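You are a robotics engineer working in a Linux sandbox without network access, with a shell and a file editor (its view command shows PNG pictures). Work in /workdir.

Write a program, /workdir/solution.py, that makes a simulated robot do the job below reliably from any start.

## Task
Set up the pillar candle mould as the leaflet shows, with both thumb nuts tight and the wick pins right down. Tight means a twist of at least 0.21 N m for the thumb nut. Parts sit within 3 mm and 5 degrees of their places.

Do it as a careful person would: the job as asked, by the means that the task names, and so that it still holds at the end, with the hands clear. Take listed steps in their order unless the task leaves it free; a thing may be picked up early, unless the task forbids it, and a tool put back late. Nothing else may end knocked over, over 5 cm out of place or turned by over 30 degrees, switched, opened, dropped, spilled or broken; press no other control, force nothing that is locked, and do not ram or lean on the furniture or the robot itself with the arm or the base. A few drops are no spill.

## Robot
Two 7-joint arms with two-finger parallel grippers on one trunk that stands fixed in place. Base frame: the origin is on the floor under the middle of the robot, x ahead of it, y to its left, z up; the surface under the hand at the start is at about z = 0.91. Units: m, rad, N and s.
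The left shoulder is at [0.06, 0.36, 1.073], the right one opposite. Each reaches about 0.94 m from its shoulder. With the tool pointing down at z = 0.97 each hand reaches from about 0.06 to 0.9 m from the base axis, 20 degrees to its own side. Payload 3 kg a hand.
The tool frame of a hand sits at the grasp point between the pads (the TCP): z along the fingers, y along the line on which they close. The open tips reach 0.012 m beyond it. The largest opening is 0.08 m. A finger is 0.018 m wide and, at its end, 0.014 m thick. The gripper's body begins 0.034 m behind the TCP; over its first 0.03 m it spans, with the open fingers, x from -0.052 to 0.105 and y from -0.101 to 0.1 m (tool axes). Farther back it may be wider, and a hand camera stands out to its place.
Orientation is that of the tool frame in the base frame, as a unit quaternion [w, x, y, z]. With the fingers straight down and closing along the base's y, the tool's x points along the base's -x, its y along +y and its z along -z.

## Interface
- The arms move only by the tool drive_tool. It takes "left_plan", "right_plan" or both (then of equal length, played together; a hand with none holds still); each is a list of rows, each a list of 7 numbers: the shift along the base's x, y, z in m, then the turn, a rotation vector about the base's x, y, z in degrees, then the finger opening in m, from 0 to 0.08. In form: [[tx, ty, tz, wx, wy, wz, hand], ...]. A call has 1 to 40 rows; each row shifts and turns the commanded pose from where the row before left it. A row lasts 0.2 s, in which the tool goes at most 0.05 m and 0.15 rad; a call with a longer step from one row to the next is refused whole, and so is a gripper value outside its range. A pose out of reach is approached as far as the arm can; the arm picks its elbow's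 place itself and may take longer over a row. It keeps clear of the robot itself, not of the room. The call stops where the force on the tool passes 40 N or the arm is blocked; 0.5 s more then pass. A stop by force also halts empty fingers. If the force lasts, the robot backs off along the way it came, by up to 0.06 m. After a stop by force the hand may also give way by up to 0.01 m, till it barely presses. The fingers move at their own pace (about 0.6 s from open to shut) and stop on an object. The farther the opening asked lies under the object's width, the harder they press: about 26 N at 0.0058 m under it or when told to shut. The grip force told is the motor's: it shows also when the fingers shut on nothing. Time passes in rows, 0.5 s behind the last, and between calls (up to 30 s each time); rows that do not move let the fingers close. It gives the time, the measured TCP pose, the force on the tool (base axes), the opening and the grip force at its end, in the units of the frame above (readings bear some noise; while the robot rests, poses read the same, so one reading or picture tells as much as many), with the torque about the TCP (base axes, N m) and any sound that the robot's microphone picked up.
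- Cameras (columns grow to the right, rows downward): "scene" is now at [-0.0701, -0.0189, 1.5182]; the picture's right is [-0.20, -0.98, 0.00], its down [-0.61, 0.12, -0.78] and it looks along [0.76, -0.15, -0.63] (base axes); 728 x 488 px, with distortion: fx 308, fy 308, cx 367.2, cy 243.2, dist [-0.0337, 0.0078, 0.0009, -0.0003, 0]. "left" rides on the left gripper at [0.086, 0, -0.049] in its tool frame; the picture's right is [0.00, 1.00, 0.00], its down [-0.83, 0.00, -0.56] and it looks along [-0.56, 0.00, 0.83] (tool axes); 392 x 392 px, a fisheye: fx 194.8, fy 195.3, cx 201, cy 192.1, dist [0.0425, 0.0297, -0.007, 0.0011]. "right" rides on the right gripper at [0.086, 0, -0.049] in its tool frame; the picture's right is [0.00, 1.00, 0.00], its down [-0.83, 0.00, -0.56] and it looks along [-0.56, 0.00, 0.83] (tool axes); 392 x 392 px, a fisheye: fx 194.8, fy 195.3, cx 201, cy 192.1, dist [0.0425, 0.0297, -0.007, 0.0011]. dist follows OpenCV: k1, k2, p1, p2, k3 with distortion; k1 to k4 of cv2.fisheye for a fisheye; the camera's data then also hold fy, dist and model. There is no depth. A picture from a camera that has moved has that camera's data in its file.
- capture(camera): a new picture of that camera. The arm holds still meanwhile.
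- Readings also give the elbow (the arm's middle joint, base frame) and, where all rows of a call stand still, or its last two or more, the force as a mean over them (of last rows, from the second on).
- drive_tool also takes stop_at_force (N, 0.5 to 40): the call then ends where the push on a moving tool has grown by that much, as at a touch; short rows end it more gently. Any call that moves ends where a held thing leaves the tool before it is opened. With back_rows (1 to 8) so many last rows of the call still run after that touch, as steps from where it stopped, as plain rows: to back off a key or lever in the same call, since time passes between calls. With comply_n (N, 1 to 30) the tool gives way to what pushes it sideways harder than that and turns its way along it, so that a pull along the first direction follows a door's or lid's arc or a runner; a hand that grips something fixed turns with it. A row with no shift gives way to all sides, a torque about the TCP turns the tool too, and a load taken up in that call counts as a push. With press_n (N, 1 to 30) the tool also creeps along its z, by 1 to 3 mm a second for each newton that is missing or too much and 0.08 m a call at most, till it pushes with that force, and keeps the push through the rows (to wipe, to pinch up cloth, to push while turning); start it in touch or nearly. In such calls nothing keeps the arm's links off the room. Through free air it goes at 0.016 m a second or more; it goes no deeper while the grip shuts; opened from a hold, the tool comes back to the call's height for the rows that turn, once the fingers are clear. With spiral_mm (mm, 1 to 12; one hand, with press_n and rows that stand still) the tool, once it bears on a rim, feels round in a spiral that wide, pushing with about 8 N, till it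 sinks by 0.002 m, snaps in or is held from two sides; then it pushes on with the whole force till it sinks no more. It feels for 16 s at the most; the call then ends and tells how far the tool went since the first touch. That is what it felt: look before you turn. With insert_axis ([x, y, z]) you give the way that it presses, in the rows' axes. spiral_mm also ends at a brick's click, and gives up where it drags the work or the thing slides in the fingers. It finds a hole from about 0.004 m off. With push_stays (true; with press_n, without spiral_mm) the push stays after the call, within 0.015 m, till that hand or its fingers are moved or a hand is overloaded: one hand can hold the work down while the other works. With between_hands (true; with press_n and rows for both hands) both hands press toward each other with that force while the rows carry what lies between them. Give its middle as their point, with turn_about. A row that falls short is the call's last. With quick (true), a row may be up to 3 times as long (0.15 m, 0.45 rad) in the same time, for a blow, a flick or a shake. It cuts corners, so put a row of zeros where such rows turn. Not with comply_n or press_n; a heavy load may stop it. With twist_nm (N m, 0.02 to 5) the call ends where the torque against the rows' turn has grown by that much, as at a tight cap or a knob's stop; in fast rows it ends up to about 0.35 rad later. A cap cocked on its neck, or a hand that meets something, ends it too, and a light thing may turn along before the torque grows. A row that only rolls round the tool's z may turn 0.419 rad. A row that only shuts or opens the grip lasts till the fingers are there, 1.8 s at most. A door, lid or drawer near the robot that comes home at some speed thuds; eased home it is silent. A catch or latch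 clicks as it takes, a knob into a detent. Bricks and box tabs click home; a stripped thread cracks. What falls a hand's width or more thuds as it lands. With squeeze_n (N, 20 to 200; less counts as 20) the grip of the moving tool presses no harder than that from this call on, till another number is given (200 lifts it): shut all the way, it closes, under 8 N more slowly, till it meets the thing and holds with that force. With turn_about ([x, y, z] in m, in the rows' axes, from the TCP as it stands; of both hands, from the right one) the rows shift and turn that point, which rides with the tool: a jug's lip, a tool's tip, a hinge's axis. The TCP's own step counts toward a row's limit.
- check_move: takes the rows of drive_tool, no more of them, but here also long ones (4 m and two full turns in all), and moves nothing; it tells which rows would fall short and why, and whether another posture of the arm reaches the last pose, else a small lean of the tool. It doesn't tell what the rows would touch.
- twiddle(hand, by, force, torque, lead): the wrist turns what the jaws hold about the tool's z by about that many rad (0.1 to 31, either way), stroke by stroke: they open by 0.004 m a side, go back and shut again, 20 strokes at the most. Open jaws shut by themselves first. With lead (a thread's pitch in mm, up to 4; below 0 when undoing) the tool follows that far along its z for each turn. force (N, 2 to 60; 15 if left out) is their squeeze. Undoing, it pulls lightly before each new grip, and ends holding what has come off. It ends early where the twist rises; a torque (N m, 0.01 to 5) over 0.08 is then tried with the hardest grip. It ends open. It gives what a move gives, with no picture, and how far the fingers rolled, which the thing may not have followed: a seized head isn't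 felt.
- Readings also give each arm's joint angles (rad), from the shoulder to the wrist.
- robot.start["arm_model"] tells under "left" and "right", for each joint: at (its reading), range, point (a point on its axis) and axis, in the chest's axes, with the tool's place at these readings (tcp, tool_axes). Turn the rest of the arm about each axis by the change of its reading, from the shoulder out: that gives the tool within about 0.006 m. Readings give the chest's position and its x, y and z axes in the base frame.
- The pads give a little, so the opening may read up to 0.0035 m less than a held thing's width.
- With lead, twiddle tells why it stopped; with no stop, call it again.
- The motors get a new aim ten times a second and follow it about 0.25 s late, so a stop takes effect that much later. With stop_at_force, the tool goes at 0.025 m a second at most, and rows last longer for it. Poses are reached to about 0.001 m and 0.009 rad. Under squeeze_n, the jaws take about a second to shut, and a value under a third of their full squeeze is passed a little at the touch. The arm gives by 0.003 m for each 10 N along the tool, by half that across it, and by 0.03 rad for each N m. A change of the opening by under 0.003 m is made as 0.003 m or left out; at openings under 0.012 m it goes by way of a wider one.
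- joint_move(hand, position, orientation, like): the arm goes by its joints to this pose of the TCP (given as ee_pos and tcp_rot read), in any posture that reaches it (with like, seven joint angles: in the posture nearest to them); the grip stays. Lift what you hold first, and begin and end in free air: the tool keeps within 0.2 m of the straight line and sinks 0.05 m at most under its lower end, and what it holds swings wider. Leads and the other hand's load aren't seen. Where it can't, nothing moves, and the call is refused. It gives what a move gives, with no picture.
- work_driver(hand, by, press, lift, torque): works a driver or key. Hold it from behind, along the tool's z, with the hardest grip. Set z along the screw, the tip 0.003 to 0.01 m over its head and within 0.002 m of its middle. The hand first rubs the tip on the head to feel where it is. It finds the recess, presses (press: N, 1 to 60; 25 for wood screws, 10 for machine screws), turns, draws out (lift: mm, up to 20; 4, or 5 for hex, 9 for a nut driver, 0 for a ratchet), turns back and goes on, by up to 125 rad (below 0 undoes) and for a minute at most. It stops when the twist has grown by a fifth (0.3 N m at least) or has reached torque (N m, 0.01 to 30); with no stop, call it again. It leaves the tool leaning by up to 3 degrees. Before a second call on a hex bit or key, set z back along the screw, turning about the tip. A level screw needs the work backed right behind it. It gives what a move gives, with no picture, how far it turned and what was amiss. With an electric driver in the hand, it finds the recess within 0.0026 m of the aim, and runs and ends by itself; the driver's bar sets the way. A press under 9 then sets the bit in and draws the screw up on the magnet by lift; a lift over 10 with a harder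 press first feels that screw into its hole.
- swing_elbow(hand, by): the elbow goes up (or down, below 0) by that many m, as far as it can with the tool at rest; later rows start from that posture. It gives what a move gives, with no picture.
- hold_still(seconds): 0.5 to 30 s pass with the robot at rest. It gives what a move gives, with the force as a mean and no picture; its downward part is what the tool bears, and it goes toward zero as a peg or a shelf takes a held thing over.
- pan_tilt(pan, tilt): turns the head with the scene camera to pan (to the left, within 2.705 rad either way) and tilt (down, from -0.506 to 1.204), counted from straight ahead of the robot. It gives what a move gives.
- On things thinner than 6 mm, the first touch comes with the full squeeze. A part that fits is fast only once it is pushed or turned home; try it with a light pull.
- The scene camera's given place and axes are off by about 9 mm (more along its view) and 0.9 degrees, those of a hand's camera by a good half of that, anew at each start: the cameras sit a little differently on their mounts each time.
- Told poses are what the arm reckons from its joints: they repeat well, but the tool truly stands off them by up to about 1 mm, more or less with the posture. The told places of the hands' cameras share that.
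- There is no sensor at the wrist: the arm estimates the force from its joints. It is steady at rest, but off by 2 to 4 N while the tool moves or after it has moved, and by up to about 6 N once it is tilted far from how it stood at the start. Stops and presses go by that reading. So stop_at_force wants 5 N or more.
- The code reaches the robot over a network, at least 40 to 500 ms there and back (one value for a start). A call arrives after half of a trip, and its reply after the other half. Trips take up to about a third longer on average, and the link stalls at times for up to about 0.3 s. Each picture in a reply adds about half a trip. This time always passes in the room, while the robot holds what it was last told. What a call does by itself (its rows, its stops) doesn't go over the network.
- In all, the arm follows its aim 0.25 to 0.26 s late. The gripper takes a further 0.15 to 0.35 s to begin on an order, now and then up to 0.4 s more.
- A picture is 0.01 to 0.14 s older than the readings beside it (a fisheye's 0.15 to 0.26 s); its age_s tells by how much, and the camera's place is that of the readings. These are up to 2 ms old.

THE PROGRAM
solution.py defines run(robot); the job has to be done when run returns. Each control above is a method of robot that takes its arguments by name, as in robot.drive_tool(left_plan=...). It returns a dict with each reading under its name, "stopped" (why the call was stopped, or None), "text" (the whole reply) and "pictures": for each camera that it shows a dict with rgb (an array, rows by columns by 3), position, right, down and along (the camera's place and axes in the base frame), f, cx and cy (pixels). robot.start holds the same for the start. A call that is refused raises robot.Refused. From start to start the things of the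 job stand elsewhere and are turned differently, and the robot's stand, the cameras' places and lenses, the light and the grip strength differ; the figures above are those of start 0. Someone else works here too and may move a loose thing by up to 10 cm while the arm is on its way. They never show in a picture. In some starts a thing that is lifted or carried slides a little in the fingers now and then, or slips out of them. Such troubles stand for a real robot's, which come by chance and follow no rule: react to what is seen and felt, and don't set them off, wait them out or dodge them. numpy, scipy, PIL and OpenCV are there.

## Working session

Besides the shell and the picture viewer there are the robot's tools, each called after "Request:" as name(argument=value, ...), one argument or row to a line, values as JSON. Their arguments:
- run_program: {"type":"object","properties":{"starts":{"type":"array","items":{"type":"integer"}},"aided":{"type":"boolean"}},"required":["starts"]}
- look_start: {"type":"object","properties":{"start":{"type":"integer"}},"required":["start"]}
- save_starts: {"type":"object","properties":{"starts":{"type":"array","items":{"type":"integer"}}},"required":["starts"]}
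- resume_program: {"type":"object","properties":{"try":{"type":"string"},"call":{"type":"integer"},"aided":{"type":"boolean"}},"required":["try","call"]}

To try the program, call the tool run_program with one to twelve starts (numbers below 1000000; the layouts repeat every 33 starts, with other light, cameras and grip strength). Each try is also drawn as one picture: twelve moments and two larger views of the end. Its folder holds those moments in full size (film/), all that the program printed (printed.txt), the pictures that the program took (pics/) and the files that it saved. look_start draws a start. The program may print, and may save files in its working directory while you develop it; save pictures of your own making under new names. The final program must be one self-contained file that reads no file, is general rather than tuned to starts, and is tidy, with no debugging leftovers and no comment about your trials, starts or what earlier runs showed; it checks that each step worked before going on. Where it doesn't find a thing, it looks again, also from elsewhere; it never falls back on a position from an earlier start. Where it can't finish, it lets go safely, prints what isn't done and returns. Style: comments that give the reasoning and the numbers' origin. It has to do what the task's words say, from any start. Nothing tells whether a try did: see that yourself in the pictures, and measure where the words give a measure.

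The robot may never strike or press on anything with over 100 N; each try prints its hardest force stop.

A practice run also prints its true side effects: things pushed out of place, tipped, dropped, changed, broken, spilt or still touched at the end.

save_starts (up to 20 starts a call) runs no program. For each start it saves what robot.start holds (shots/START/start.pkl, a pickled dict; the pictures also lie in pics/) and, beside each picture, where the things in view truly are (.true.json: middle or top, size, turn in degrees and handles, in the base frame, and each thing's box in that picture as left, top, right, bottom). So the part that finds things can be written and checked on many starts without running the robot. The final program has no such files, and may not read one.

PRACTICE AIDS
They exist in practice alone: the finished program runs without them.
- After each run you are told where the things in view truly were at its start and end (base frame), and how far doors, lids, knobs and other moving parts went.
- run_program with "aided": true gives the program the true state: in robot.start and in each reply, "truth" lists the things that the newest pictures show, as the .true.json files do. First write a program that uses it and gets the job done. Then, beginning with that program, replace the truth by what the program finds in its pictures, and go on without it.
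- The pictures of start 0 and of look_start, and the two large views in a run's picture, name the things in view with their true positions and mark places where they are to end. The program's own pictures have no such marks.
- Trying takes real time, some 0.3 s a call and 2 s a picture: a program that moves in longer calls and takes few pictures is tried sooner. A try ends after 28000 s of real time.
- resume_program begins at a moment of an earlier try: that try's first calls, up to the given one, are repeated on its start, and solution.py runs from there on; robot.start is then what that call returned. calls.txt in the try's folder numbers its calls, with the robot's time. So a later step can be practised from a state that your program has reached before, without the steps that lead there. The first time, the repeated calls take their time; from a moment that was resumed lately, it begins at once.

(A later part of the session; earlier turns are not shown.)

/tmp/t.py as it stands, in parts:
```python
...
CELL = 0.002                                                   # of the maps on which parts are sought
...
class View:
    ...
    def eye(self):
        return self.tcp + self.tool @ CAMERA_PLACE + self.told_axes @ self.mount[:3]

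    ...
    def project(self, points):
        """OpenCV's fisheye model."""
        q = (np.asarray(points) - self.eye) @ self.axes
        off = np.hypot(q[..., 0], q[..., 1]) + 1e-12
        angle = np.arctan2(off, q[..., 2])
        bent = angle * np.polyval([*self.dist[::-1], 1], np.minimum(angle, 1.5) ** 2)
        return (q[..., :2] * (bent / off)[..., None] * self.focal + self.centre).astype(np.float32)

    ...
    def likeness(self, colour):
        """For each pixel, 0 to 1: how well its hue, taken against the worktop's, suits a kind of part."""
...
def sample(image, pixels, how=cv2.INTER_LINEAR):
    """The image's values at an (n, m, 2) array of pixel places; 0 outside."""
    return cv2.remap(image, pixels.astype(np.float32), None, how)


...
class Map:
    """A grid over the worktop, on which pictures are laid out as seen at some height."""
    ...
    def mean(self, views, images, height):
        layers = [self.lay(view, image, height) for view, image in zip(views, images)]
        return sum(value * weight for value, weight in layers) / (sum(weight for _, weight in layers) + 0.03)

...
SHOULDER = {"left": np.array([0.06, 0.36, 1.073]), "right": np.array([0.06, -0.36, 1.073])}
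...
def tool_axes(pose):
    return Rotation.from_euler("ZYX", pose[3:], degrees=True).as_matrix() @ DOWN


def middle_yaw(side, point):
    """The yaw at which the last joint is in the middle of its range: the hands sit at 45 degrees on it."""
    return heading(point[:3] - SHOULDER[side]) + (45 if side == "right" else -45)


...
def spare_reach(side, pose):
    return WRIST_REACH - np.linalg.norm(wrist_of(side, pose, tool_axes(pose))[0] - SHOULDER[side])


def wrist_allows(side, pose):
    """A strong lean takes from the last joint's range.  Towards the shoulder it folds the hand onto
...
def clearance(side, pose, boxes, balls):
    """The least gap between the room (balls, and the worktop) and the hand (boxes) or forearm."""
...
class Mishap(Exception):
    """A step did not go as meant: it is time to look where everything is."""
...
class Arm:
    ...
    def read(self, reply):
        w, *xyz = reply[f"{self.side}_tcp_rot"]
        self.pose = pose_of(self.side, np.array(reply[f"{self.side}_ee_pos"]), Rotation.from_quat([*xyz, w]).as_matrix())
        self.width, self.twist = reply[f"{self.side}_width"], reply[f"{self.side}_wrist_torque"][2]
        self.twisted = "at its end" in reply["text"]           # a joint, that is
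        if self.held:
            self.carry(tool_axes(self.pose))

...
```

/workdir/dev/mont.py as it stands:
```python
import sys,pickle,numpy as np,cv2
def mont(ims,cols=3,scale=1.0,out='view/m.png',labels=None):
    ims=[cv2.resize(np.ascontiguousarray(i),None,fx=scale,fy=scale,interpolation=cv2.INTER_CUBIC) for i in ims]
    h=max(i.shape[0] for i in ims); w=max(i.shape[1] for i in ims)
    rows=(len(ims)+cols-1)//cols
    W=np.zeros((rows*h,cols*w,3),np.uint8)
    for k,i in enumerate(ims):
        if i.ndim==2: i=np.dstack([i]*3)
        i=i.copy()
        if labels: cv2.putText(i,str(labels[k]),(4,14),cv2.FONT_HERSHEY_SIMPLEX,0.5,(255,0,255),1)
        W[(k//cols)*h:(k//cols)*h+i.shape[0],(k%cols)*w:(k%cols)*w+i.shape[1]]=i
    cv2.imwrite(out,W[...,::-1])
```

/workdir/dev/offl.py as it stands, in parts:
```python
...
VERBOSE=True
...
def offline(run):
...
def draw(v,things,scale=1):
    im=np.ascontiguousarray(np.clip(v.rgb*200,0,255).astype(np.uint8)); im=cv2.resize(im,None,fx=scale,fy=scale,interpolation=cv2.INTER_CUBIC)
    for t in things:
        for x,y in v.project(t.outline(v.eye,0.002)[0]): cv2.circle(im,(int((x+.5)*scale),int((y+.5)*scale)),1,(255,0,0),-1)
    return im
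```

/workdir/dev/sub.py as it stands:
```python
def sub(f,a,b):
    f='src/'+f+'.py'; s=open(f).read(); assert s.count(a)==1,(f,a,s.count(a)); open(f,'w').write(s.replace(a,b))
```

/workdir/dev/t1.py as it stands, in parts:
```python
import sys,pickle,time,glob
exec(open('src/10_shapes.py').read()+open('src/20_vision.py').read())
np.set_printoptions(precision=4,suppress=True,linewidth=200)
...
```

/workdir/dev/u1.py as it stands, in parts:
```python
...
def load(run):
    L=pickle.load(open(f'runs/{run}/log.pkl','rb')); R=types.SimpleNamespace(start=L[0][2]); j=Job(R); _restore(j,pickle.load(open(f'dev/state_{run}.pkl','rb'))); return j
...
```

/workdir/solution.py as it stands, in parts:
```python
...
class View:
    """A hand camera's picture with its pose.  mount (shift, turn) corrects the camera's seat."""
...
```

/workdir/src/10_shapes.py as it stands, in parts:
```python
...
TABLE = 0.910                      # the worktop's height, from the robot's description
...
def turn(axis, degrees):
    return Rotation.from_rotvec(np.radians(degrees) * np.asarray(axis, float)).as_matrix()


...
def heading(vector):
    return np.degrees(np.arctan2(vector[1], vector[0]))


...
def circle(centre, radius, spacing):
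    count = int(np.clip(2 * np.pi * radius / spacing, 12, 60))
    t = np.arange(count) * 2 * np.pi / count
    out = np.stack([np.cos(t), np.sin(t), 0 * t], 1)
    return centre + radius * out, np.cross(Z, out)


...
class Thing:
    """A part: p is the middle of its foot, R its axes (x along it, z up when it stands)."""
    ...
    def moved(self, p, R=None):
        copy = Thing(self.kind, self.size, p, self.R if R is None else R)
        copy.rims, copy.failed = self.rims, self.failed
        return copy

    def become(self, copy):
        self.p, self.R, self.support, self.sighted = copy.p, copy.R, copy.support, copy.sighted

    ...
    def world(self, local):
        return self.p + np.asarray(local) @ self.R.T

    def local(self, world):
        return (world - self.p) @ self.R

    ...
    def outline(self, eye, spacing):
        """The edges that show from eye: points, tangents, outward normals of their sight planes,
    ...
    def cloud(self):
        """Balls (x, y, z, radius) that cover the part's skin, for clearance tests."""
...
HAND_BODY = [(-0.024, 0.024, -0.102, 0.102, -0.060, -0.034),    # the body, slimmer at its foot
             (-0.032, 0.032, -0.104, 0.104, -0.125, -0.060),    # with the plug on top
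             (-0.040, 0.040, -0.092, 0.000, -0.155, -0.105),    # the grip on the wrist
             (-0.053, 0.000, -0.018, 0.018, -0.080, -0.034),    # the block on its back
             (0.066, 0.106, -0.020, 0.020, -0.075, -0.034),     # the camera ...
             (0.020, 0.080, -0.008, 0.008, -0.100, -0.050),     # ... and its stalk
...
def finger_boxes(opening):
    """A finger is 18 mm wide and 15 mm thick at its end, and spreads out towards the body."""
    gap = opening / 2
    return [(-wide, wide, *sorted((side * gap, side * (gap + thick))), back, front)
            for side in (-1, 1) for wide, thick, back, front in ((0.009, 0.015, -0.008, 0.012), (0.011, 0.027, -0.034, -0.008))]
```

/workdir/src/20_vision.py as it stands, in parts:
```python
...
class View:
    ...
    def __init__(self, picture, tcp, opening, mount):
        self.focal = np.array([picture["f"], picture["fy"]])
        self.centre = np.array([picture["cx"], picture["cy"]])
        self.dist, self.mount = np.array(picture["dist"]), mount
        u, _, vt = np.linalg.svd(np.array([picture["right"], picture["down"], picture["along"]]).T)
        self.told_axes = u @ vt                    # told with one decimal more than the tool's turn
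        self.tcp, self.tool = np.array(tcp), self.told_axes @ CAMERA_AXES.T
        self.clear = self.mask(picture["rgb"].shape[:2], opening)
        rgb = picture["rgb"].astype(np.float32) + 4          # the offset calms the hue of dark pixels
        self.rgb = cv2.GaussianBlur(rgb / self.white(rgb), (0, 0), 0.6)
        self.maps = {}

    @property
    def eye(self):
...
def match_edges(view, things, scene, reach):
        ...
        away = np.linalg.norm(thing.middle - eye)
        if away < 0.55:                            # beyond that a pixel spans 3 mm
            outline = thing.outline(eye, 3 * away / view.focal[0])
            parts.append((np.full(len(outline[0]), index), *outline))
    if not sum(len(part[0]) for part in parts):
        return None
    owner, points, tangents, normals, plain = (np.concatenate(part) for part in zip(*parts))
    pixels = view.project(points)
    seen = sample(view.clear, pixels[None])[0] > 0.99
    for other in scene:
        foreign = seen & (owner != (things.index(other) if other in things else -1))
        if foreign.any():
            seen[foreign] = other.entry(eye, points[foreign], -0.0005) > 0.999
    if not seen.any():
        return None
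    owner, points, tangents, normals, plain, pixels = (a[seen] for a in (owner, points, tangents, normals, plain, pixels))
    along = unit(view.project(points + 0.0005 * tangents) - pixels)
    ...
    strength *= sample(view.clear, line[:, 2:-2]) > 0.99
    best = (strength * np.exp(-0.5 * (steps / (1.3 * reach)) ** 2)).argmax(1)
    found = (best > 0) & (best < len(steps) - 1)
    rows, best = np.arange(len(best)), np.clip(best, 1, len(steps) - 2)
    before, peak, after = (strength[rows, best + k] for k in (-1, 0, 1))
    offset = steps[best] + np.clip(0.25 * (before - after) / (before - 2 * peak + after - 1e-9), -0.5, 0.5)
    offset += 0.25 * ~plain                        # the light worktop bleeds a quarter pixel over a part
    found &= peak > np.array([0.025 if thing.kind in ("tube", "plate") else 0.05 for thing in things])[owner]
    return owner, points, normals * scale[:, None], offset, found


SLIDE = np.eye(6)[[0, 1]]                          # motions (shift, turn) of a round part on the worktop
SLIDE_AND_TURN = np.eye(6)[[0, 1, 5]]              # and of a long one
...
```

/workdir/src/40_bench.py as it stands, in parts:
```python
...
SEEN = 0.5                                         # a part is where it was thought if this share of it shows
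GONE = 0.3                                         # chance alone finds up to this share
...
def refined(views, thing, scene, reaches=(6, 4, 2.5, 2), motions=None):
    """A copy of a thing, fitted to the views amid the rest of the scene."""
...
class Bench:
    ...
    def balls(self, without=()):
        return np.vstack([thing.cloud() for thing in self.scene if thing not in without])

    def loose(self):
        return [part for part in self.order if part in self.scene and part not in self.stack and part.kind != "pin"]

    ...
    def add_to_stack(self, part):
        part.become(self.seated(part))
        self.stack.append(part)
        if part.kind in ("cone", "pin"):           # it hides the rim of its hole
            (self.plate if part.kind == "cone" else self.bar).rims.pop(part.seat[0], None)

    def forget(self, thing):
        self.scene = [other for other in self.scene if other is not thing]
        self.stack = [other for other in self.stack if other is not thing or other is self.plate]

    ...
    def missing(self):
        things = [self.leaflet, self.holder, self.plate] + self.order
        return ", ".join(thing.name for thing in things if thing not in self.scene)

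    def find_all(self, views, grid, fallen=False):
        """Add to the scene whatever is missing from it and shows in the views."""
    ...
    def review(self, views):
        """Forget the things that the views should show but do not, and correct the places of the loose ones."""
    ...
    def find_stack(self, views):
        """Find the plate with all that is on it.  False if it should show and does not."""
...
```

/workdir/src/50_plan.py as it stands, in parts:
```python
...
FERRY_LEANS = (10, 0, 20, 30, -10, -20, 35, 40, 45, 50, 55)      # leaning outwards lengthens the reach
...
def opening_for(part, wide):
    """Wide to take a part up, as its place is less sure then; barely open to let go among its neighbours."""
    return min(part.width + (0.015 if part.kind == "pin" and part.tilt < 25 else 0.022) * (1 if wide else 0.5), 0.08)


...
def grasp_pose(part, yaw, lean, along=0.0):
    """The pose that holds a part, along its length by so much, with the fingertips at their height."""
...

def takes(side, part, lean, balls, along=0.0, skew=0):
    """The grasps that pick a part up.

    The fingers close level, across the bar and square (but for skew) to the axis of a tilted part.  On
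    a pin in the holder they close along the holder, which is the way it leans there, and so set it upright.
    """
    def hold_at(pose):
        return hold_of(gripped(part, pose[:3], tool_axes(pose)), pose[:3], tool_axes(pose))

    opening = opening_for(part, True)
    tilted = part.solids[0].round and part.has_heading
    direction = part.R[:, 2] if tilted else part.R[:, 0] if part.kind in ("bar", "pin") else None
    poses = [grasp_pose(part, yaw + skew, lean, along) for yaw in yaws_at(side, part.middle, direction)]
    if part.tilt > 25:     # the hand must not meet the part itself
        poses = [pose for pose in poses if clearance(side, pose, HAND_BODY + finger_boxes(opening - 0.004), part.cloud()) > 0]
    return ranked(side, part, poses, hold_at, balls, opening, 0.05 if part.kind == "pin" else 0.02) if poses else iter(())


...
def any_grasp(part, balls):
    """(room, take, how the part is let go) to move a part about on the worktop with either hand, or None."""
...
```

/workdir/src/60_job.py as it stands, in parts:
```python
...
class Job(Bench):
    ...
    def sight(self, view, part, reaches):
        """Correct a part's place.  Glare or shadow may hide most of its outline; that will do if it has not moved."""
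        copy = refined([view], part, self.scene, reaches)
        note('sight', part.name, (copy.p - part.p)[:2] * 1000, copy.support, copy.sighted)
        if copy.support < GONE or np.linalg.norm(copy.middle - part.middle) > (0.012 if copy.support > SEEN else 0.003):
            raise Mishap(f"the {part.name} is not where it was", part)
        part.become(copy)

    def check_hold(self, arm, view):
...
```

```bash
cd /workdir && export OMP_NUM_THREADS=1; sed -n 1,75p src/10_shapes.py | grep -n -i -B1 -A3 "leaflet"; cat > /tmp/b.py <<'EOF'
exec(open('dev/offl.py').read()); exec(open('dev/mont.py').read()); VERBOSE=False
j=offline('054_start295')
L=j.leaflet; print('leaflet',L.p,heading(L.R[:,0]),[ (s.centre,s.half) for s in L.solids])
c=j.cones[1]; c.p=np.array([0.915,0.047,TABLE]); j.add_to_stack(j.cones[0]); print('cone in leaflet frame',L.local(c.p))
names=[p['name'] for p in j.P]; print(names[-9:])
vs=[j.view(p) for p in j.P[-4:]]
ims=[]
for v in vs:
    im=draw(v,[c],1)
    for x,y in v.project(L.cloud()[::3,:3]): cv2.circle(im,(int(x),int(y)),0,(0,160,0),-1)
    ims.append(im)
mont(ims,2,1.5)
pickle.dump([(t.kind,t.size,t.p,t.R) for t in j.scene],open('/tmp/scene295.pkl','wb'))
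for name,without in (('all',[c]),('no loose',[c,*j.loose()]),('no leaflet',[c,L]),('neither',[c,L,*j.loose()])):
    pl=any_grasp(c,j.balls(without)); print(name,pl and (pl[0],pl[1].side,pl[1].pose))
EOF
python3 /tmp/b.py
```

```text
18-SIZES = ("narrow", "medium", "wide")
19:CONE_COLOUR = dict(zip(SIZES, ("red", "yellow", "blue")))       # as the leaflet pairs them
20-CONE_RADIUS = dict(zip(SIZES, (0.0220, 0.0255, 0.0290)))
21-TUBE_RADIUS = dict(zip(SIZES, (0.0210, 0.0245, 0.0280)))
22-POCKET_RADIUS = dict(zip(SIZES, (0.0231, 0.0267, 0.0303)))      # at the rim of the chamfer
--
30-PINS_IN_HOLDER = [(x, 0, 0.006) for x in (-0.045, 0, 0.045)]    # their feet, in the holder's frame
31:LEAFLET_LEAN = 29
32-# Where each part's foot ends up, above the plate's foot: the parts stack on one another.
33-CONE_SEAT = PLATE_HEIGHT - 0.006                                # the pockets are 6 mm deep
34-TUBE_SEAT = CONE_SEAT + FLANGE_HEIGHT
leaflet [ 0.814 -0.19   0.91 ] -6.5 [(array([0.   , 0.   , 0.152]), array([0.003, 0.22 , 0.152]))]
cone in leaflet frame [0.064 0.247 0.036]
['069_left.png', '074_left.png', '076_left.png', '079_left.png', '081_left.png', '084_left.png', '087_left.png', '091_left.png', '095_left.png']
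all None
no loose None
no leaflet None
neither (0.01, 'left', array([   0.915,    0.047,    0.932, -197.107,   40.   ,    0.   ]))
```

View /workdir/view/m.png

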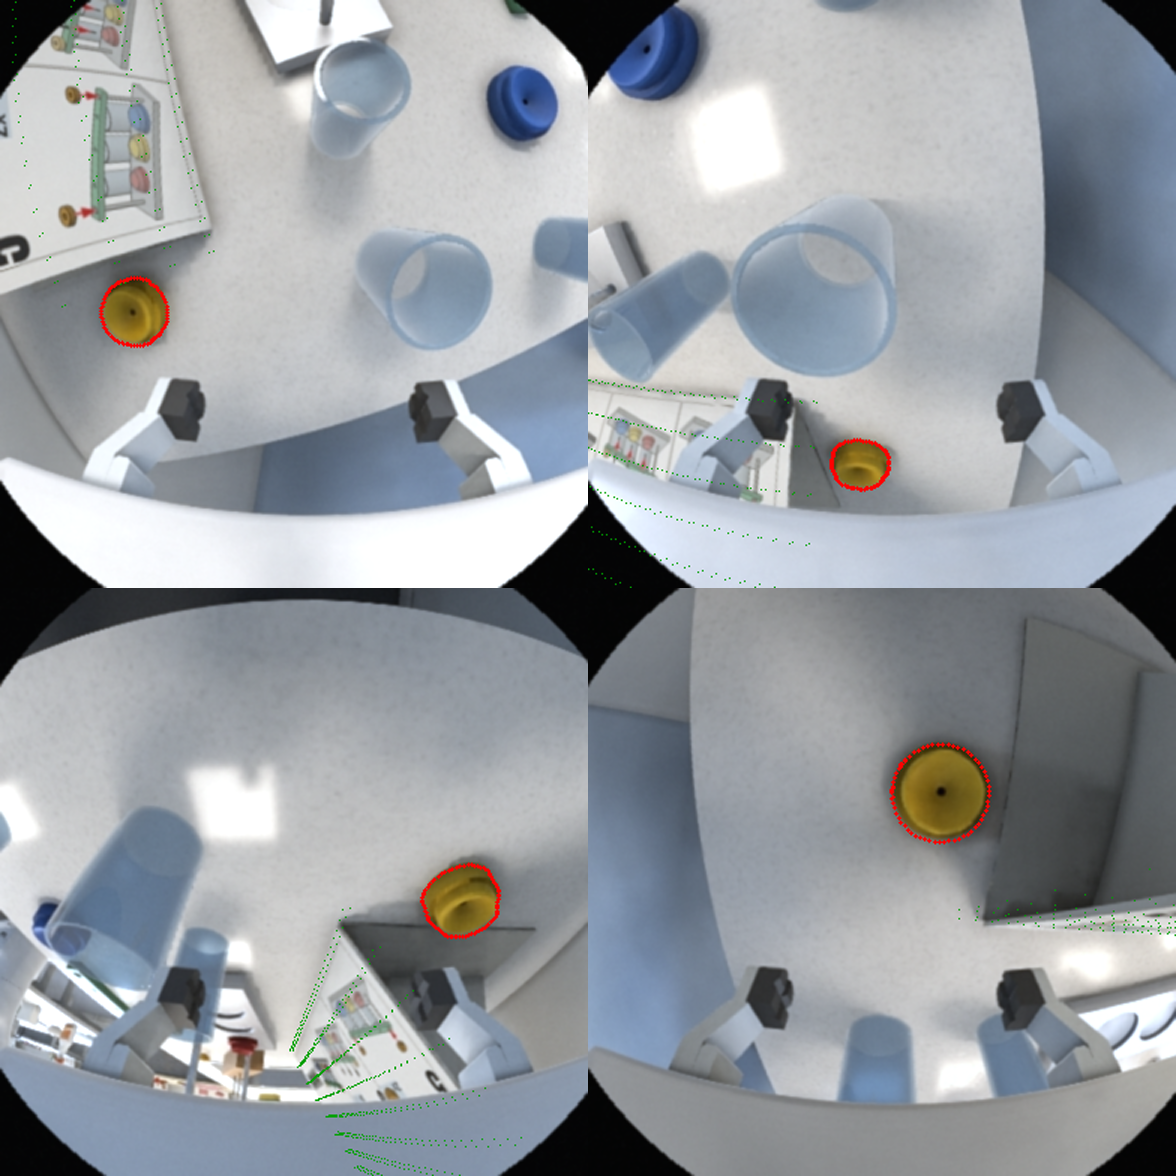

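```bash
cd /workdir && export OMP_NUM_THREADS=1; grep -n -B2 -A2 '"leaflet"' src/10_shapes.py; cat > /tmp/c.py <<'EOF'
exec(open('dev/offl.py').read()); VERBOSE=False
S=[Thing(k,s,p,R) for k,s,p,R in pickle.load(open('/tmp/scene295.pkl','rb'))]
L=S[0]; c=next(t for t in S if t.name=='medium cone'); assert L.kind=='leaflet'
fixed=[t for t in S if t.kind in('leaflet','plate','holder')]
for shift in (0,0.01):
    L2=L.moved(L.world([0,-shift,0])); balls=np.vstack([t.cloud() for t in fixed if t is not L]+[L2.cloud()])
    boxes=HAND_BODY+finger_boxes(opening_for(c,True)); res=[]
    for lean in (30,35,40,45,50,55,60,65):
        for yaw in np.arange(-330,-100,4.):
            for roll in (0,-10,10,-20,20,-30,30):
                p=grasp_pose(c,yaw,lean); p[5]=roll
                sp=spare_reach('left',p)
                if sp>0: res.append((clearance('left',p,boxes,balls),sp,wrist_allows('left',p),yaw,lean,roll,middle_yaw('left',p)))
    for r0 in (True,False):
        for r in sorted([r for r in res if (r[5]==0)==r0],reverse=True)[:5]: print(shift,np.array(r,float))
EOF
python3 /tmp/c.py
```

```text
128-            "pin": [Solid(PIN_HEAD_RADIUS, PIN_SHAFT, PIN_LENGTH), Solid(0.00185, 0, PIN_SHAFT + 0.001)],
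129-            "holder": [Solid(0.070, 0, 0.045, 0.025)],
130:            "leaflet": [Solid(0.003, 0, 0.305, 0.22)]}[kind]      # an A3 sheet, with 1 cm to spare each side
131-
132-
0 [  -0.005    0.011    1.    -218.      55.       0.     -65.049]
0 [  -0.005    0.009    1.    -218.      50.       0.     -65.049]
0 [  -0.006    0.003    0.    -226.      55.       0.     -65.024]
0 [  -0.006    0.014    1.    -214.      55.       0.     -65.061]
0 [  -0.006    0.011    1.    -214.      50.       0.     -65.061]
0 [  -0.005    0.005    1.    -210.      50.      10.     -65.074]
0 [  -0.005    0.003    1.    -202.      55.      20.     -65.101]
0 [  -0.005    0.007    1.    -198.      55.      20.     -65.114]
0 [  -0.006    0.006    1.    -198.      50.      20.     -65.114]
0 [  -0.006    0.001    1.    -210.      45.      10.     -65.074]
0.01 [  -0.002    0.003    0.    -226.      55.       0.     -65.024]
0.01 [  -0.004    0.002    0.    -226.      50.       0.     -65.024]
0.01 [  -0.004    0.007    1.    -222.      55.       0.     -65.036]
0.01 [  -0.005    0.016    1.    -210.      55.       0.     -65.074]
0.01 [  -0.005    0.014    1.    -214.      55.       0.     -65.061]
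0.01 [  -0.001    0.003    0.    -238.      55.     -10.     -64.991]
0.01 [  -0.002    0.007    0.    -234.      55.     -10.     -65.001]
0.01 [  -0.002    0.006    0.    -234.      50.     -10.     -65.001]
0.01 [  -0.003    0.003    0.    -238.      50.     -10.     -64.991]
0.01 [  -0.003    0.01     0.    -230.      50.     -10.     -65.012]
```

```bash
cd /workdir && export OMP_NUM_THREADS=1; cat > /tmp/scenes.py <<'EOF'
exec(open('dev/offl.py').read()); VERBOSE=False
half=int(sys.argv[1]); out={}
for st in range(272,305):
    if st%2!=half: continue
    d=sorted(glob.glob(f'runs/*_start{st}'),key=lambda d:-len(glob.glob(d+'/pics/*.png')))[0]
    try:
        j=offline(d[5:]); out[st]=([(t.kind,t.size,t.p,t.R) for t in j.scene],j.grid.top)
    except Exception as e: print(st,e)
pickle.dump(out,open(f'dev/scenes{half}.pkl','wb')); print(len(out))
EOF
python3 /tmp/scenes.py 0 & python3 /tmp/scenes.py 1; wait
python3 - <<'EOF'
import glob, cv2, numpy as np, re
rows = {}; moved = 0; n = 0; kinds = []
for d in sorted(glob.glob('runs/*_start*')):
    st = int(d.split('start')[1]); fs = sorted([f for f in glob.glob(d + '/pics/*.png') if 'scene' not in f], key=lambda f: int(f.split('/')[-1].split('_')[0]))
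    if len(fs) < 12 or sum('left' in f for f in fs) < 3: continue
    rows[st] = [np.percentile(cv2.imread([f for f in fs if side in f][k])[60:250, 80:320].mean(2), 70) for side, k in (('left', 1), ('right', 3))]
    if st >= 200:
        n += 1; m = re.findall(r'Trying again: the (.*) is not where it was', open(d + '/printed.txt').read()); moved += bool(m); kinds += m[:1]
A = np.array(list(rows.values()))
for k in (0, 1): print(np.percentile(A[:, k], [0, 5, 25, 50, 75, 95, 98, 99, 100]).round())
print(n, moved, sorted(kinds))
EOF
```

```text
16
17
[149. 156. 171. 179. 190. 212. 218. 221. 254.]
[133. 145. 159. 168. 176. 191. 201. 202. 208.]
118 39 ['bar', 'bar', 'bar', 'bar', 'medium cone', 'medium cone', 'medium cone', 'medium cone', 'medium cone', 'medium cone', 'medium cone', 'medium cone', 'medium tube', 'medium tube', 'medium tube', 'medium tube', 'medium tube', 'narrow cone', 'narrow cone', 'narrow cone', 'narrow cone', 'narrow cone', 'narrow cone', 'narrow cone', 'narrow tube', 'narrow tube', 'narrow tube', 'narrow tube', 'nut', 'nut', 'plate', 'plate', 'wide cone', 'wide cone', 'wide cone', 'wide cone', 'wide cone', 'wide tube', 'wide tube']
```

```bash
cd /workdir && export OMP_NUM_THREADS=1; cat > dev/mc.py <<'EOF'
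exec(open('dev/offl.py').read()); VERBOSE=False
import time
half=int(sys.argv[1]); S=pickle.load(open(f'dev/scenes{half}.pkl','rb')); rng=np.random.default_rng(half); g=Map(); out=[]; total=0; t0=time.time()
for rep in range(6):
  for st,(sc,top) in S.items():
    T=[Thing(k,s,p,R) for k,s,p,R in sc]; L=T[0]; edge=CELL*cv2.distanceTransform(top,cv2.DIST_L2,5)
    for part in [t for t in T if t.kind in('cone','tube')]:
        for _ in range(30):
            c=part.moved(part.p+turn(Z,rng.uniform(0,360))@X*rng.uniform(0.04,0.1)); r=c.width/2
            i=np.round((c.p[:2]-g.xy[0,0])/CELL).astype(int)
            if not(0<=i[0]<edge.shape[1] and 0<=i[1]<edge.shape[0]) or edge[i[1],i[0]]<r+0.005: continue
            q=(c.p-L.p)@turn(Z,heading(L.R[:,0]))
            if q[0]>-r-0.005 and abs(q[1])<0.21+r+0.005: continue
            if all(np.linalg.norm(o.cloud()[:,:2]-c.p[:2],axis=1).min()>r+0.005 for o in T if o is not part and o is not L): break
        else: continue
        total+=1
        if c.p[0]<0.74: continue
        balls=np.vstack([t.cloud() for t in T if t.kind in('leaflet','plate','holder')])
        if any(next(takes(s,c,l,balls),None) for l in (10,30,45,55) for s in SHOULDER): continue
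        if any_grasp(c,balls) is None: out.append((st,c.kind,c.size,c.p,q,any_grasp(c,balls[-1:]) is not None))
pickle.dump(out,open(f'dev/mc{half}.pkl','wb'))
print(total,len(out),'of which out of reach anyway',sum(not o[-1] for o in out),time.time()-t0)
print(' '.join(f"{o[1][0]}({o[3][0]*100:.0f},{o[3][1]*100:.0f}|{o[4][0]*100:.0f},{o[4][1]*100:.0f}){'' if o[-1] else '!'}" for o in out))
EOF
timeout 560 python3 dev/mc.py 0 & timeout 560 python3 dev/mc.py 1; wait
```

```text
574 3 of which out of reach anyway 1 23.60029411315918
c(98,14|13,35)! c(91,4|7,24) c(92,10|8,26)
612 22 of which out of reach anyway 15 28.32028317451477
t(99,7|13,25)! c(88,7|4,24) c(98,5|12,26)! t(96,11|11,33)! t(98,5|11,27)! c(97,10|11,30)! t(95,8|8,26) c(95,8|11,26)! t(98,7|12,29)! c(91,8|3,27) c(92,3|6,25) t(97,10|11,33)! t(97,4|11,26)! c(91,7|3,25) t(93,1|8,28)! t(97,7|11,30)! c(90,-5|-4,19) t(94,-0|9,27)! c(101,6|15,27)! t(93,3|8,25) c(98,11|14,29)! c(99,4|14,25)!
```

```bash
cd /workdir && export OMP_NUM_THREADS=1; python3 - <<'EOF'
exec(open('dev/sub.py').read())
sub('20_vision', '''SLIDE = np.eye(6)[[0, 1]] ''', '''def filling(view, thing):
    """The share of a thing's outline that has the thing's colour 5 mm inside, less the share that has it outside."""
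    points, _, normals, _ = thing.outline(view.eye, 0.003)
    pixels = view.project(np.stack([points - 0.005 * normals, points + 0.005 * normals]))
    seen = (sample(view.clear, pixels) > 0.99).all(0)
    inside, outside = (sample(view.likeness(thing.colour), pixels)[:, seen] > 0.15).sum(1)
    return (inside - outside) / max(seen.sum(), 15)


SLIDE = np.eye(6)[[0, 1]] ''')
sub('60_job', '''        """Correct a part's place.  Glare or shadow may hide most of its outline; that will do if it has not moved."""''',
'''        """Correct a part's place.  Glare or shadow may hide most of its outline; that will do if it has not moved.

        An overexposed picture may wash out a clear tube's edges altogether, while its tint still shows it there.
        """''')
sub('60_job', '''        if copy.support < GONE or np.linalg.norm(copy.middle - part.middle) > (0.012 if copy.support > SEEN else 0.003):
            raise Mishap(f"the {part.name} is not where it was", part)
        part.become(copy)
''', '''        if copy.support >= GONE and np.linalg.norm(copy.middle - part.middle) <= (0.012 if copy.support > SEEN else 0.003):
            part.become(copy)
        elif part.kind != "tube" or copy.support > SEEN or filling(view, part) < SEEN:
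            raise Mishap(f"the {part.name} is not where it was", part)
''')
sub('50_plan', '''def takes(side, part, lean, balls, along=0.0, skew=0):''', '''def takes(side, part, lean, balls, along=0.0, skew=0, aside=0.0):''')
sub('50_plan', '''    if part.tilt > 25:     # the hand must not meet the part itself''', '''    poses = [pose + np.append(aside * tool_axes(pose)[:, 1], [0, 0, 0]) for pose in poses]
    if part.tilt > 25:     # the hand must not meet the part itself''')
EOF
cat > /tmp/a.py <<'EOF'
exec(open('dev/offl.py').read()); VERBOSE=False
j=offline('054_start298')
t=j.tubes[1]; v=j.named(160,opening_for(t,True))
print('true', filling(v,t), [round(filling(j.named(n),t),2) for n in (164,166,168,170,183)])
for d in (0.002,0.004,0.006,0.01,0.02,0.04): print(d,[round(filling(v,t.moved(t.p+d*turn(Z,a)@X)),2) for a in range(0,360,45)])
for half in (0,1):
    S=pickle.load(open(f'dev/scenes{half}.pkl','rb'))
    for st,kind,size,p,q,reach in pickle.load(open(f'dev/mc{half}.pkl','rb'))+[(295,'cone','medium',np.array([0.915,0.047,TABLE]),None,True)]*half:
        if not reach: continue
        balls=np.vstack([Thing(*t).cloud() for t in S[st][0] if t[0] in('leaflet','plate','holder')]); c=Thing(kind,size,p)
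        G=[g for s in SHOULDER for l in FERRY_LEANS for a in (0.008,-0.008) for g in islice(takes(s,c,l,balls,aside=a),1)]
        g=max(G,key=lambda g:g.room,default=None); print(st,kind,p,g and (round(g.room,4),g.side,g.pose))
EOF
python3 /tmp/a.py
```

```text
true 0.4339622641509434 [np.float64(0.29), np.float64(0.56), np.float64(0.3), np.float64(0.19), np.float64(1.0)]
0.002 [np.float64(0.42), np.float64(0.36), np.float64(0.37), np.float64(0.52), np.float64(0.45), np.float64(0.55), np.float64(0.56), np.float64(0.5)]
0.004 [np.float64(0.4), np.float64(0.28), np.float64(0.5), np.float64(0.54), np.float64(0.58), np.float64(0.66), np.float64(0.55), np.float64(0.46)]
0.006 [np.float64(0.35), np.float64(0.31), np.float64(0.42), np.float64(0.49), np.float64(0.65), np.float64(0.6), np.float64(0.48), np.float64(0.43)]
0.01 [np.float64(0.25), np.float64(0.25), np.float64(0.42), np.float64(0.47), np.float64(0.62), np.float64(0.42), np.float64(0.3), np.float64(0.41)]
0.02 [np.float64(0.15), np.float64(0.19), np.float64(0.1), np.float64(0.07), np.float64(0.53), np.float64(0.06), np.float64(0.05), np.float64(0.14)]
0.04 [np.float64(0.03), np.float64(0.1), np.float64(-0.33), np.float64(-0.01), np.float64(0.17), np.float64(0.02), np.float64(-0.09), np.float64(-0.29)]
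280 cone [0.879 0.066 0.91 ] None
272 tube [0.949 0.081 0.91 ] None
296 cone [0.91  0.081 0.91 ] (np.float64(0.0026), 'left', array([   0.912,    0.089,    0.932, -215.157,   45.   ,    0.   ]))
302 cone [0.923 0.035 0.91 ] None
296 cone [0.911 0.07  0.91 ] None
282 cone [ 0.896 -0.047  0.91 ] None
278 tube [0.934 0.03  0.91 ] None
295 cone [0.909 0.045 0.91 ] None
299 cone [0.925 0.103 0.91 ] (np.float64(-0.0014), 'left', array([   0.927,    0.111,    0.932, -213.569,   45.   ,    0.   ]))
295 cone [0.915 0.047 0.91 ] None
```

```bash
cd /workdir && export OMP_NUM_THREADS=1; cp bak/src_054/*.py src/; python3 - <<'EOF'
exec(open('dev/sub.py').read())
sub('20_vision', '''        self.maps = {}

''', '''        # Where the picture is burnt out to white for 2 pixels round, the lack of an edge says nothing.
        self.telling = self.clear * (cv2.erode(cv2.blur(rgb.min(2), (3, 3)), np.ones((3, 3), np.uint8)) < 245)
        self.maps = {}

''')
sub('20_vision', '''    seen = sample(view.clear, pixels[None])[0] > 0.99''', '''    seen = sample(view.telling, pixels[None])[0] > 0.99''')
EOF
cat > /tmp/a.py <<'EOF'
exec(open('dev/offl.py').read()); exec(open('dev/mont.py').read())
j=offline('054_start298'); VERBOSE=False
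t=j.tubes[1]; v=j.named(160,opening_for(t,True))
c=refined([v],t,j.scene,(12,7,4,2)); print('sight',c.middle,c.support,c.sighted)
vs=[j.named(n) for n in (164,166,168,170)]
for w in vs:
    c2=refined([w],t,j.scene); print(c2.middle,c2.support,c2.sighted)
im=next(p for p in j.P if p['name']=='160_left.png')['rgb']
print(im[215,150:175].T); print(im[264:280,198].T); print(im[160:180,198].T)
mont([draw(v,[c],3)[450:900,400:800],cv2.resize((v.telling*255).astype(np.uint8),None,fx=3,fy=3)[450:900,400:800]],2)
EOF
python3 /tmp/a.py
```

```text
  note identify narrow cone 0.93/218t0* 0.00/192t0 0.00/0t0 0.00/0t0
  note identify medium cone 1.00/252t0* 0.16/170t0 0.13/144t0 0.00/0t0
  note identify wide cone 1.00/297t0* 0.00/153t0 0.00/150t0 0.00/0t0
  note identify bar 0.93/803t0* 0.56/710t0 0.54/490t0 0.00/0t0
  note identify holder 0.91/426t0* 0.30/410t0 0.27/343t0 0.00/0t0
  note identify plate 0.86/1483t0* 0.68/1446t0 0.23/1061t0 0.22/1035t0
  note identify nut 1.00/88t0* 0.98/113t0* 0.00/1t0 0.00/0t0 0.00/0t0
  note identify narrow tube 0.90/373t0* 0.89/541t0* 0.86/351t0* 0.52/371t0 0.42/337t0 0.41/560t0
  note identify pin 1.00/97t0* 1.00/96t0* 0.96/97t0*
  note mounts [-0.001 -0.002  0.003 -0.003  0.008  0.011] [-0.003  0.001  0.005  0.013 -0.    -0.01 ]
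sight [0.811 0.12  0.95 ] 0.7540983606557377 61.0
[0.814 0.119 0.95 ] 0.8333333333333334 42.0
[0.812 0.115 0.95 ] 0.967741935483871 31.0
[0.81  0.118 0.95 ] 0.813953488372093 43.0
[0.813 0.121 0.95 ] 0.6727272727272727 55.0
[[255 251 253 255 255 255 253 252 255 255 254 250 253 254 252 252 252 253 251 239 222 212 205 192 183]
 [255 252 252 255 255 255 251 252 254 255 253 251 255 255 254 255 255 255 254 247 234 227 219 208 201]
 [255 253 252 254 255 255 251 252 254 255 253 250 253 254 253 252 254 255 255 252 243 238 233 223 217]]
[[188 189 190 185 186 187 184 188 210 241 255 253 254 255 255 255]
 [212 213 215 210 210 211 208 212 228 253 255 255 255 255 255 253]
 [229 232 233 228 228 230 226 228 240 255 255 255 255 255 255 255]]
[[242 237 233 228 229 228 226 225 221 212 204 190 188 188 183 185 186 184 184 181]
 [240 234 231 227 228 226 224 227 227 220 214 201 199 198 198 196 198 198 198 195]
 [233 229 225 220 221 222 221 221 223 220 220 209 209 208 205 205 209 207 209 206]]
```

View /workdir/view/m.png

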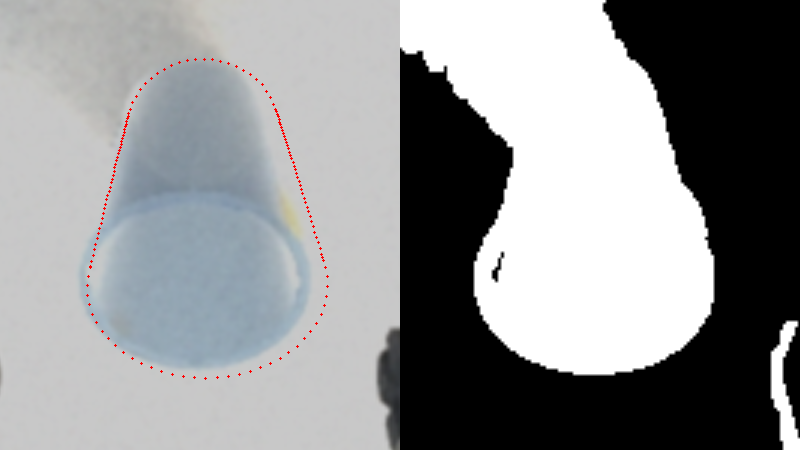

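```bash
cd /workdir && export OMP_NUM_THREADS=1; cp bak/src_054/*.py src/; python3 - <<'EOF'
exec(open('dev/sub.py').read())
sub('20_vision', '''        self.maps = {}

''', '''        self.darkest = cv2.blur(picture["rgb"].min(2), (3, 3))     # the darkest of the three colours, as taken
        self.maps = {}

''')
sub('20_vision', '''    return owner, points, normals * scale[:, None], offset, found''',
'''    tells = found | (sample(view.darkest, pixels[None])[0] < 240)      # burnt out to white, no edge can show
    return tuple(a[tells] for a in (owner, points, normals * scale[:, None], offset, found))''')
EOF
cat > /tmp/a.py <<'EOF'
exec(open('dev/offl.py').read()); exec(open('dev/mont.py').read())
j=offline('054_start298'); VERBOSE=False
t=j.tubes[1]; v=j.named(160,opening_for(t,True))
c=refined([v],t,j.scene,(12,7,4,2)); print('sight',c.middle,c.support,c.sighted)
vs=[j.named(n) for n in (164,166,168,170)]
for w in vs:
    c2=refined([w],t,j.scene); print(c2.middle,c2.support,c2.sighted)
for d in (0.02,0.04,0.07):
    cs=[(t.moved(t.p+d*turn(Z,a)@X),) for a in range(0,360,45)]; cs=[(a,refined([v],a,j.scene,(12,7,4,2))) for a, in cs]
    print(d,' '.join(f'{b.support:.2f}/{b.sighted:.0f}/{np.linalg.norm(a.p-b.p)*1000:.0f}mm' for a,b in cs))
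VERBOSE=True
for k in j.cones+[j.tubes[0]]: j.add_to_stack(k)
j.forget(t); print(j.find_stack(vs)); j.review(vs); j.find_all(vs,j.grid,fallen=True); print(j.missing(),t.middle)
EOF
python3 /tmp/a.py
```

```text
  note identify narrow cone 0.93/218t0* 0.00/189t0 0.00/0t0 0.00/0t0
  note identify medium cone 1.00/252t0* 0.18/170t0 0.13/141t0 0.00/0t0
  note identify wide cone 1.00/297t0* 0.00/167t0 0.00/138t0 0.00/0t0
  note identify bar 0.94/794t0* 0.56/709t0 0.54/489t0 0.00/0t0
  note identify holder 0.91/426t0* 0.30/410t0 0.27/343t0 0.00/0t0
  note identify plate 0.86/1503t0* 0.67/1479t0 0.24/1074t0 0.21/1052t0
  note identify nut 1.00/88t0* 0.98/113t0* 0.00/1t0 0.00/0t0 0.00/0t0
  note identify narrow tube 0.83/592t0* 0.79/397t0* 0.77/442t0* 0.55/371t0 0.45/423t0 0.43/357t0
  note identify pin 1.00/97t0* 1.00/96t0* 0.95/97t0*
  note mounts [-0.    -0.002  0.002 -0.004  0.007  0.011] [-0.003  0.001  0.005  0.013 -0.    -0.01 ]
sight [0.81  0.122 0.95 ] 0.38666666666666666 75.0
[0.814 0.119 0.95 ] 0.8571428571428571 42.0
[0.811 0.116 0.95 ] 0.7307692307692307 52.0
[0.81  0.118 0.95 ] 0.6716417910447762 67.0
[0.813 0.121 0.95 ] 0.6615384615384615 65.0
0.02 0.17/36/15mm 0.17/58/19mm 0.50/72/20mm 0.49/73/20mm 0.07/2/19mm 0.07/1/22mm 0.42/67/20mm 0.05/57/17mm
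0.04 0.12/76/5mm 0.11/113/5mm 0.12/60/13mm 0.03/35/37mm 0.00/2/6mm 0.07/1/17mm 0.00/3/0mm 0.13/4/19mm
0.07 0.00/17/0mm 0.01/106/6mm 0.00/71/16mm 0.13/38/38mm 0.07/2/6mm 0.00/1/0mm 0.00/7/0mm 0.07/14/2mm
  note find stack 0.5789 [0.506 1.943 0.   ] -0.45
True
  note identify medium tube 1.00/49t0 0.48/209t0 0.59/27t90 0.27/5t90
  note identify medium tube 0.25/83t2
  note seat? medium tube 0.3958 48.0 [  2.935 -15.644   0.   ] 0.5
medium tube [0.812 0.121 0.95 ]
```

```bash
cd /workdir && export OMP_NUM_THREADS=1; python3 - <<'EOF'
import glob, cv2, numpy as np
exec(open('dev/mont.py').read())
rows = {}
for d in sorted(glob.glob('runs/*_start*')):
    st = int(d.split('start')[1]); fs = sorted([f for f in glob.glob(d + '/pics/*.png') if 'scene' not in f], key=lambda f: int(f.split('/')[-1].split('_')[0]))
    if len(fs) < 12 or sum('left' in f for f in fs) < 3: continue
    r = []
    for side, k in (('left', 1), ('right', 3)):
        F = [f for f in fs if side in f]
        r += [np.percentile(cv2.imread(F[k])[60:250, 80:320].mean(2), 70), cv2.imread(F[0]).mean()]
    rows[st] = r + [d]
for k in (0, 2):
    top = sorted(rows.items(), key=lambda r: -r[1][k])[:8]
    print(' '.join(f'{st}(L{st%33}):{r[k]:.0f}/{r[k+1]:.0f}' for st, r in top))
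print('same layout', ' '.join(f'{st}:{r[0]:.0f}/{r[1]:.0f}' for st, r in rows.items() if st % 33 == 298 % 33))
same = [r[4] for st, r in rows.items() if st % 33 == 298 % 33 and st != 298][-2:]
mont([cv2.imread(f'{d}/pics/000_left.png')[..., ::-1] for d in ['runs/054_start298'] + same], 3, 0.8)
EOF
```

```text
298(L1):254/199 20(L20):225/158 255(L24):218/143 301(L4):218/152 285(L21):214/136 264(L0):213/125 208(L10):213/140 211(L13):212/126
277(L13):208/140 14(L14):202/142 225(L27):202/140 245(L14):201/140 29(L29):200/135 41(L8):195/150 24(L24):193/121 54(L21):191/124
same layout 1:172/130 232:178/119 265:188/116 298:254/199
```

View /workdir/view/m.png

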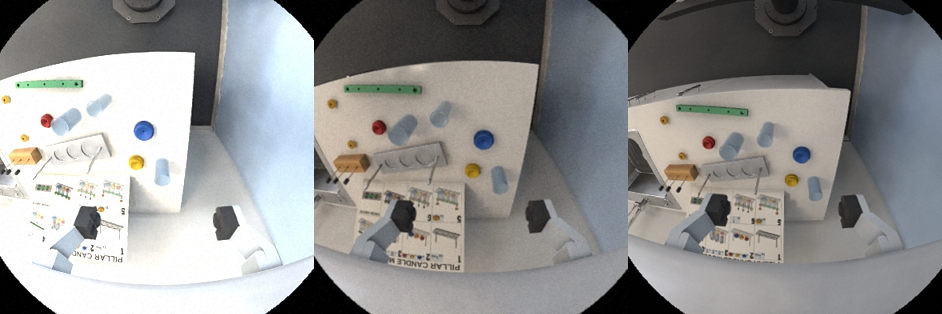

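```bash
cd /workdir && export OMP_NUM_THREADS=1; cat > dev/gain.py <<'EOF'

# ---- practice only: overexpose the cameras ----
_view_init = View.__init__
def _bright(s, picture, *a):
    _view_init(s, dict(picture, rgb=np.clip(picture["rgb"] * 1.65, 0, 255).astype(np.uint8)), *a)
View.__init__ = _bright
EOF
(cat src/*.py dev/wrap.py dev/gain.py) > solution.py; python3 -c "import solution"
```

```text
(no output)
```

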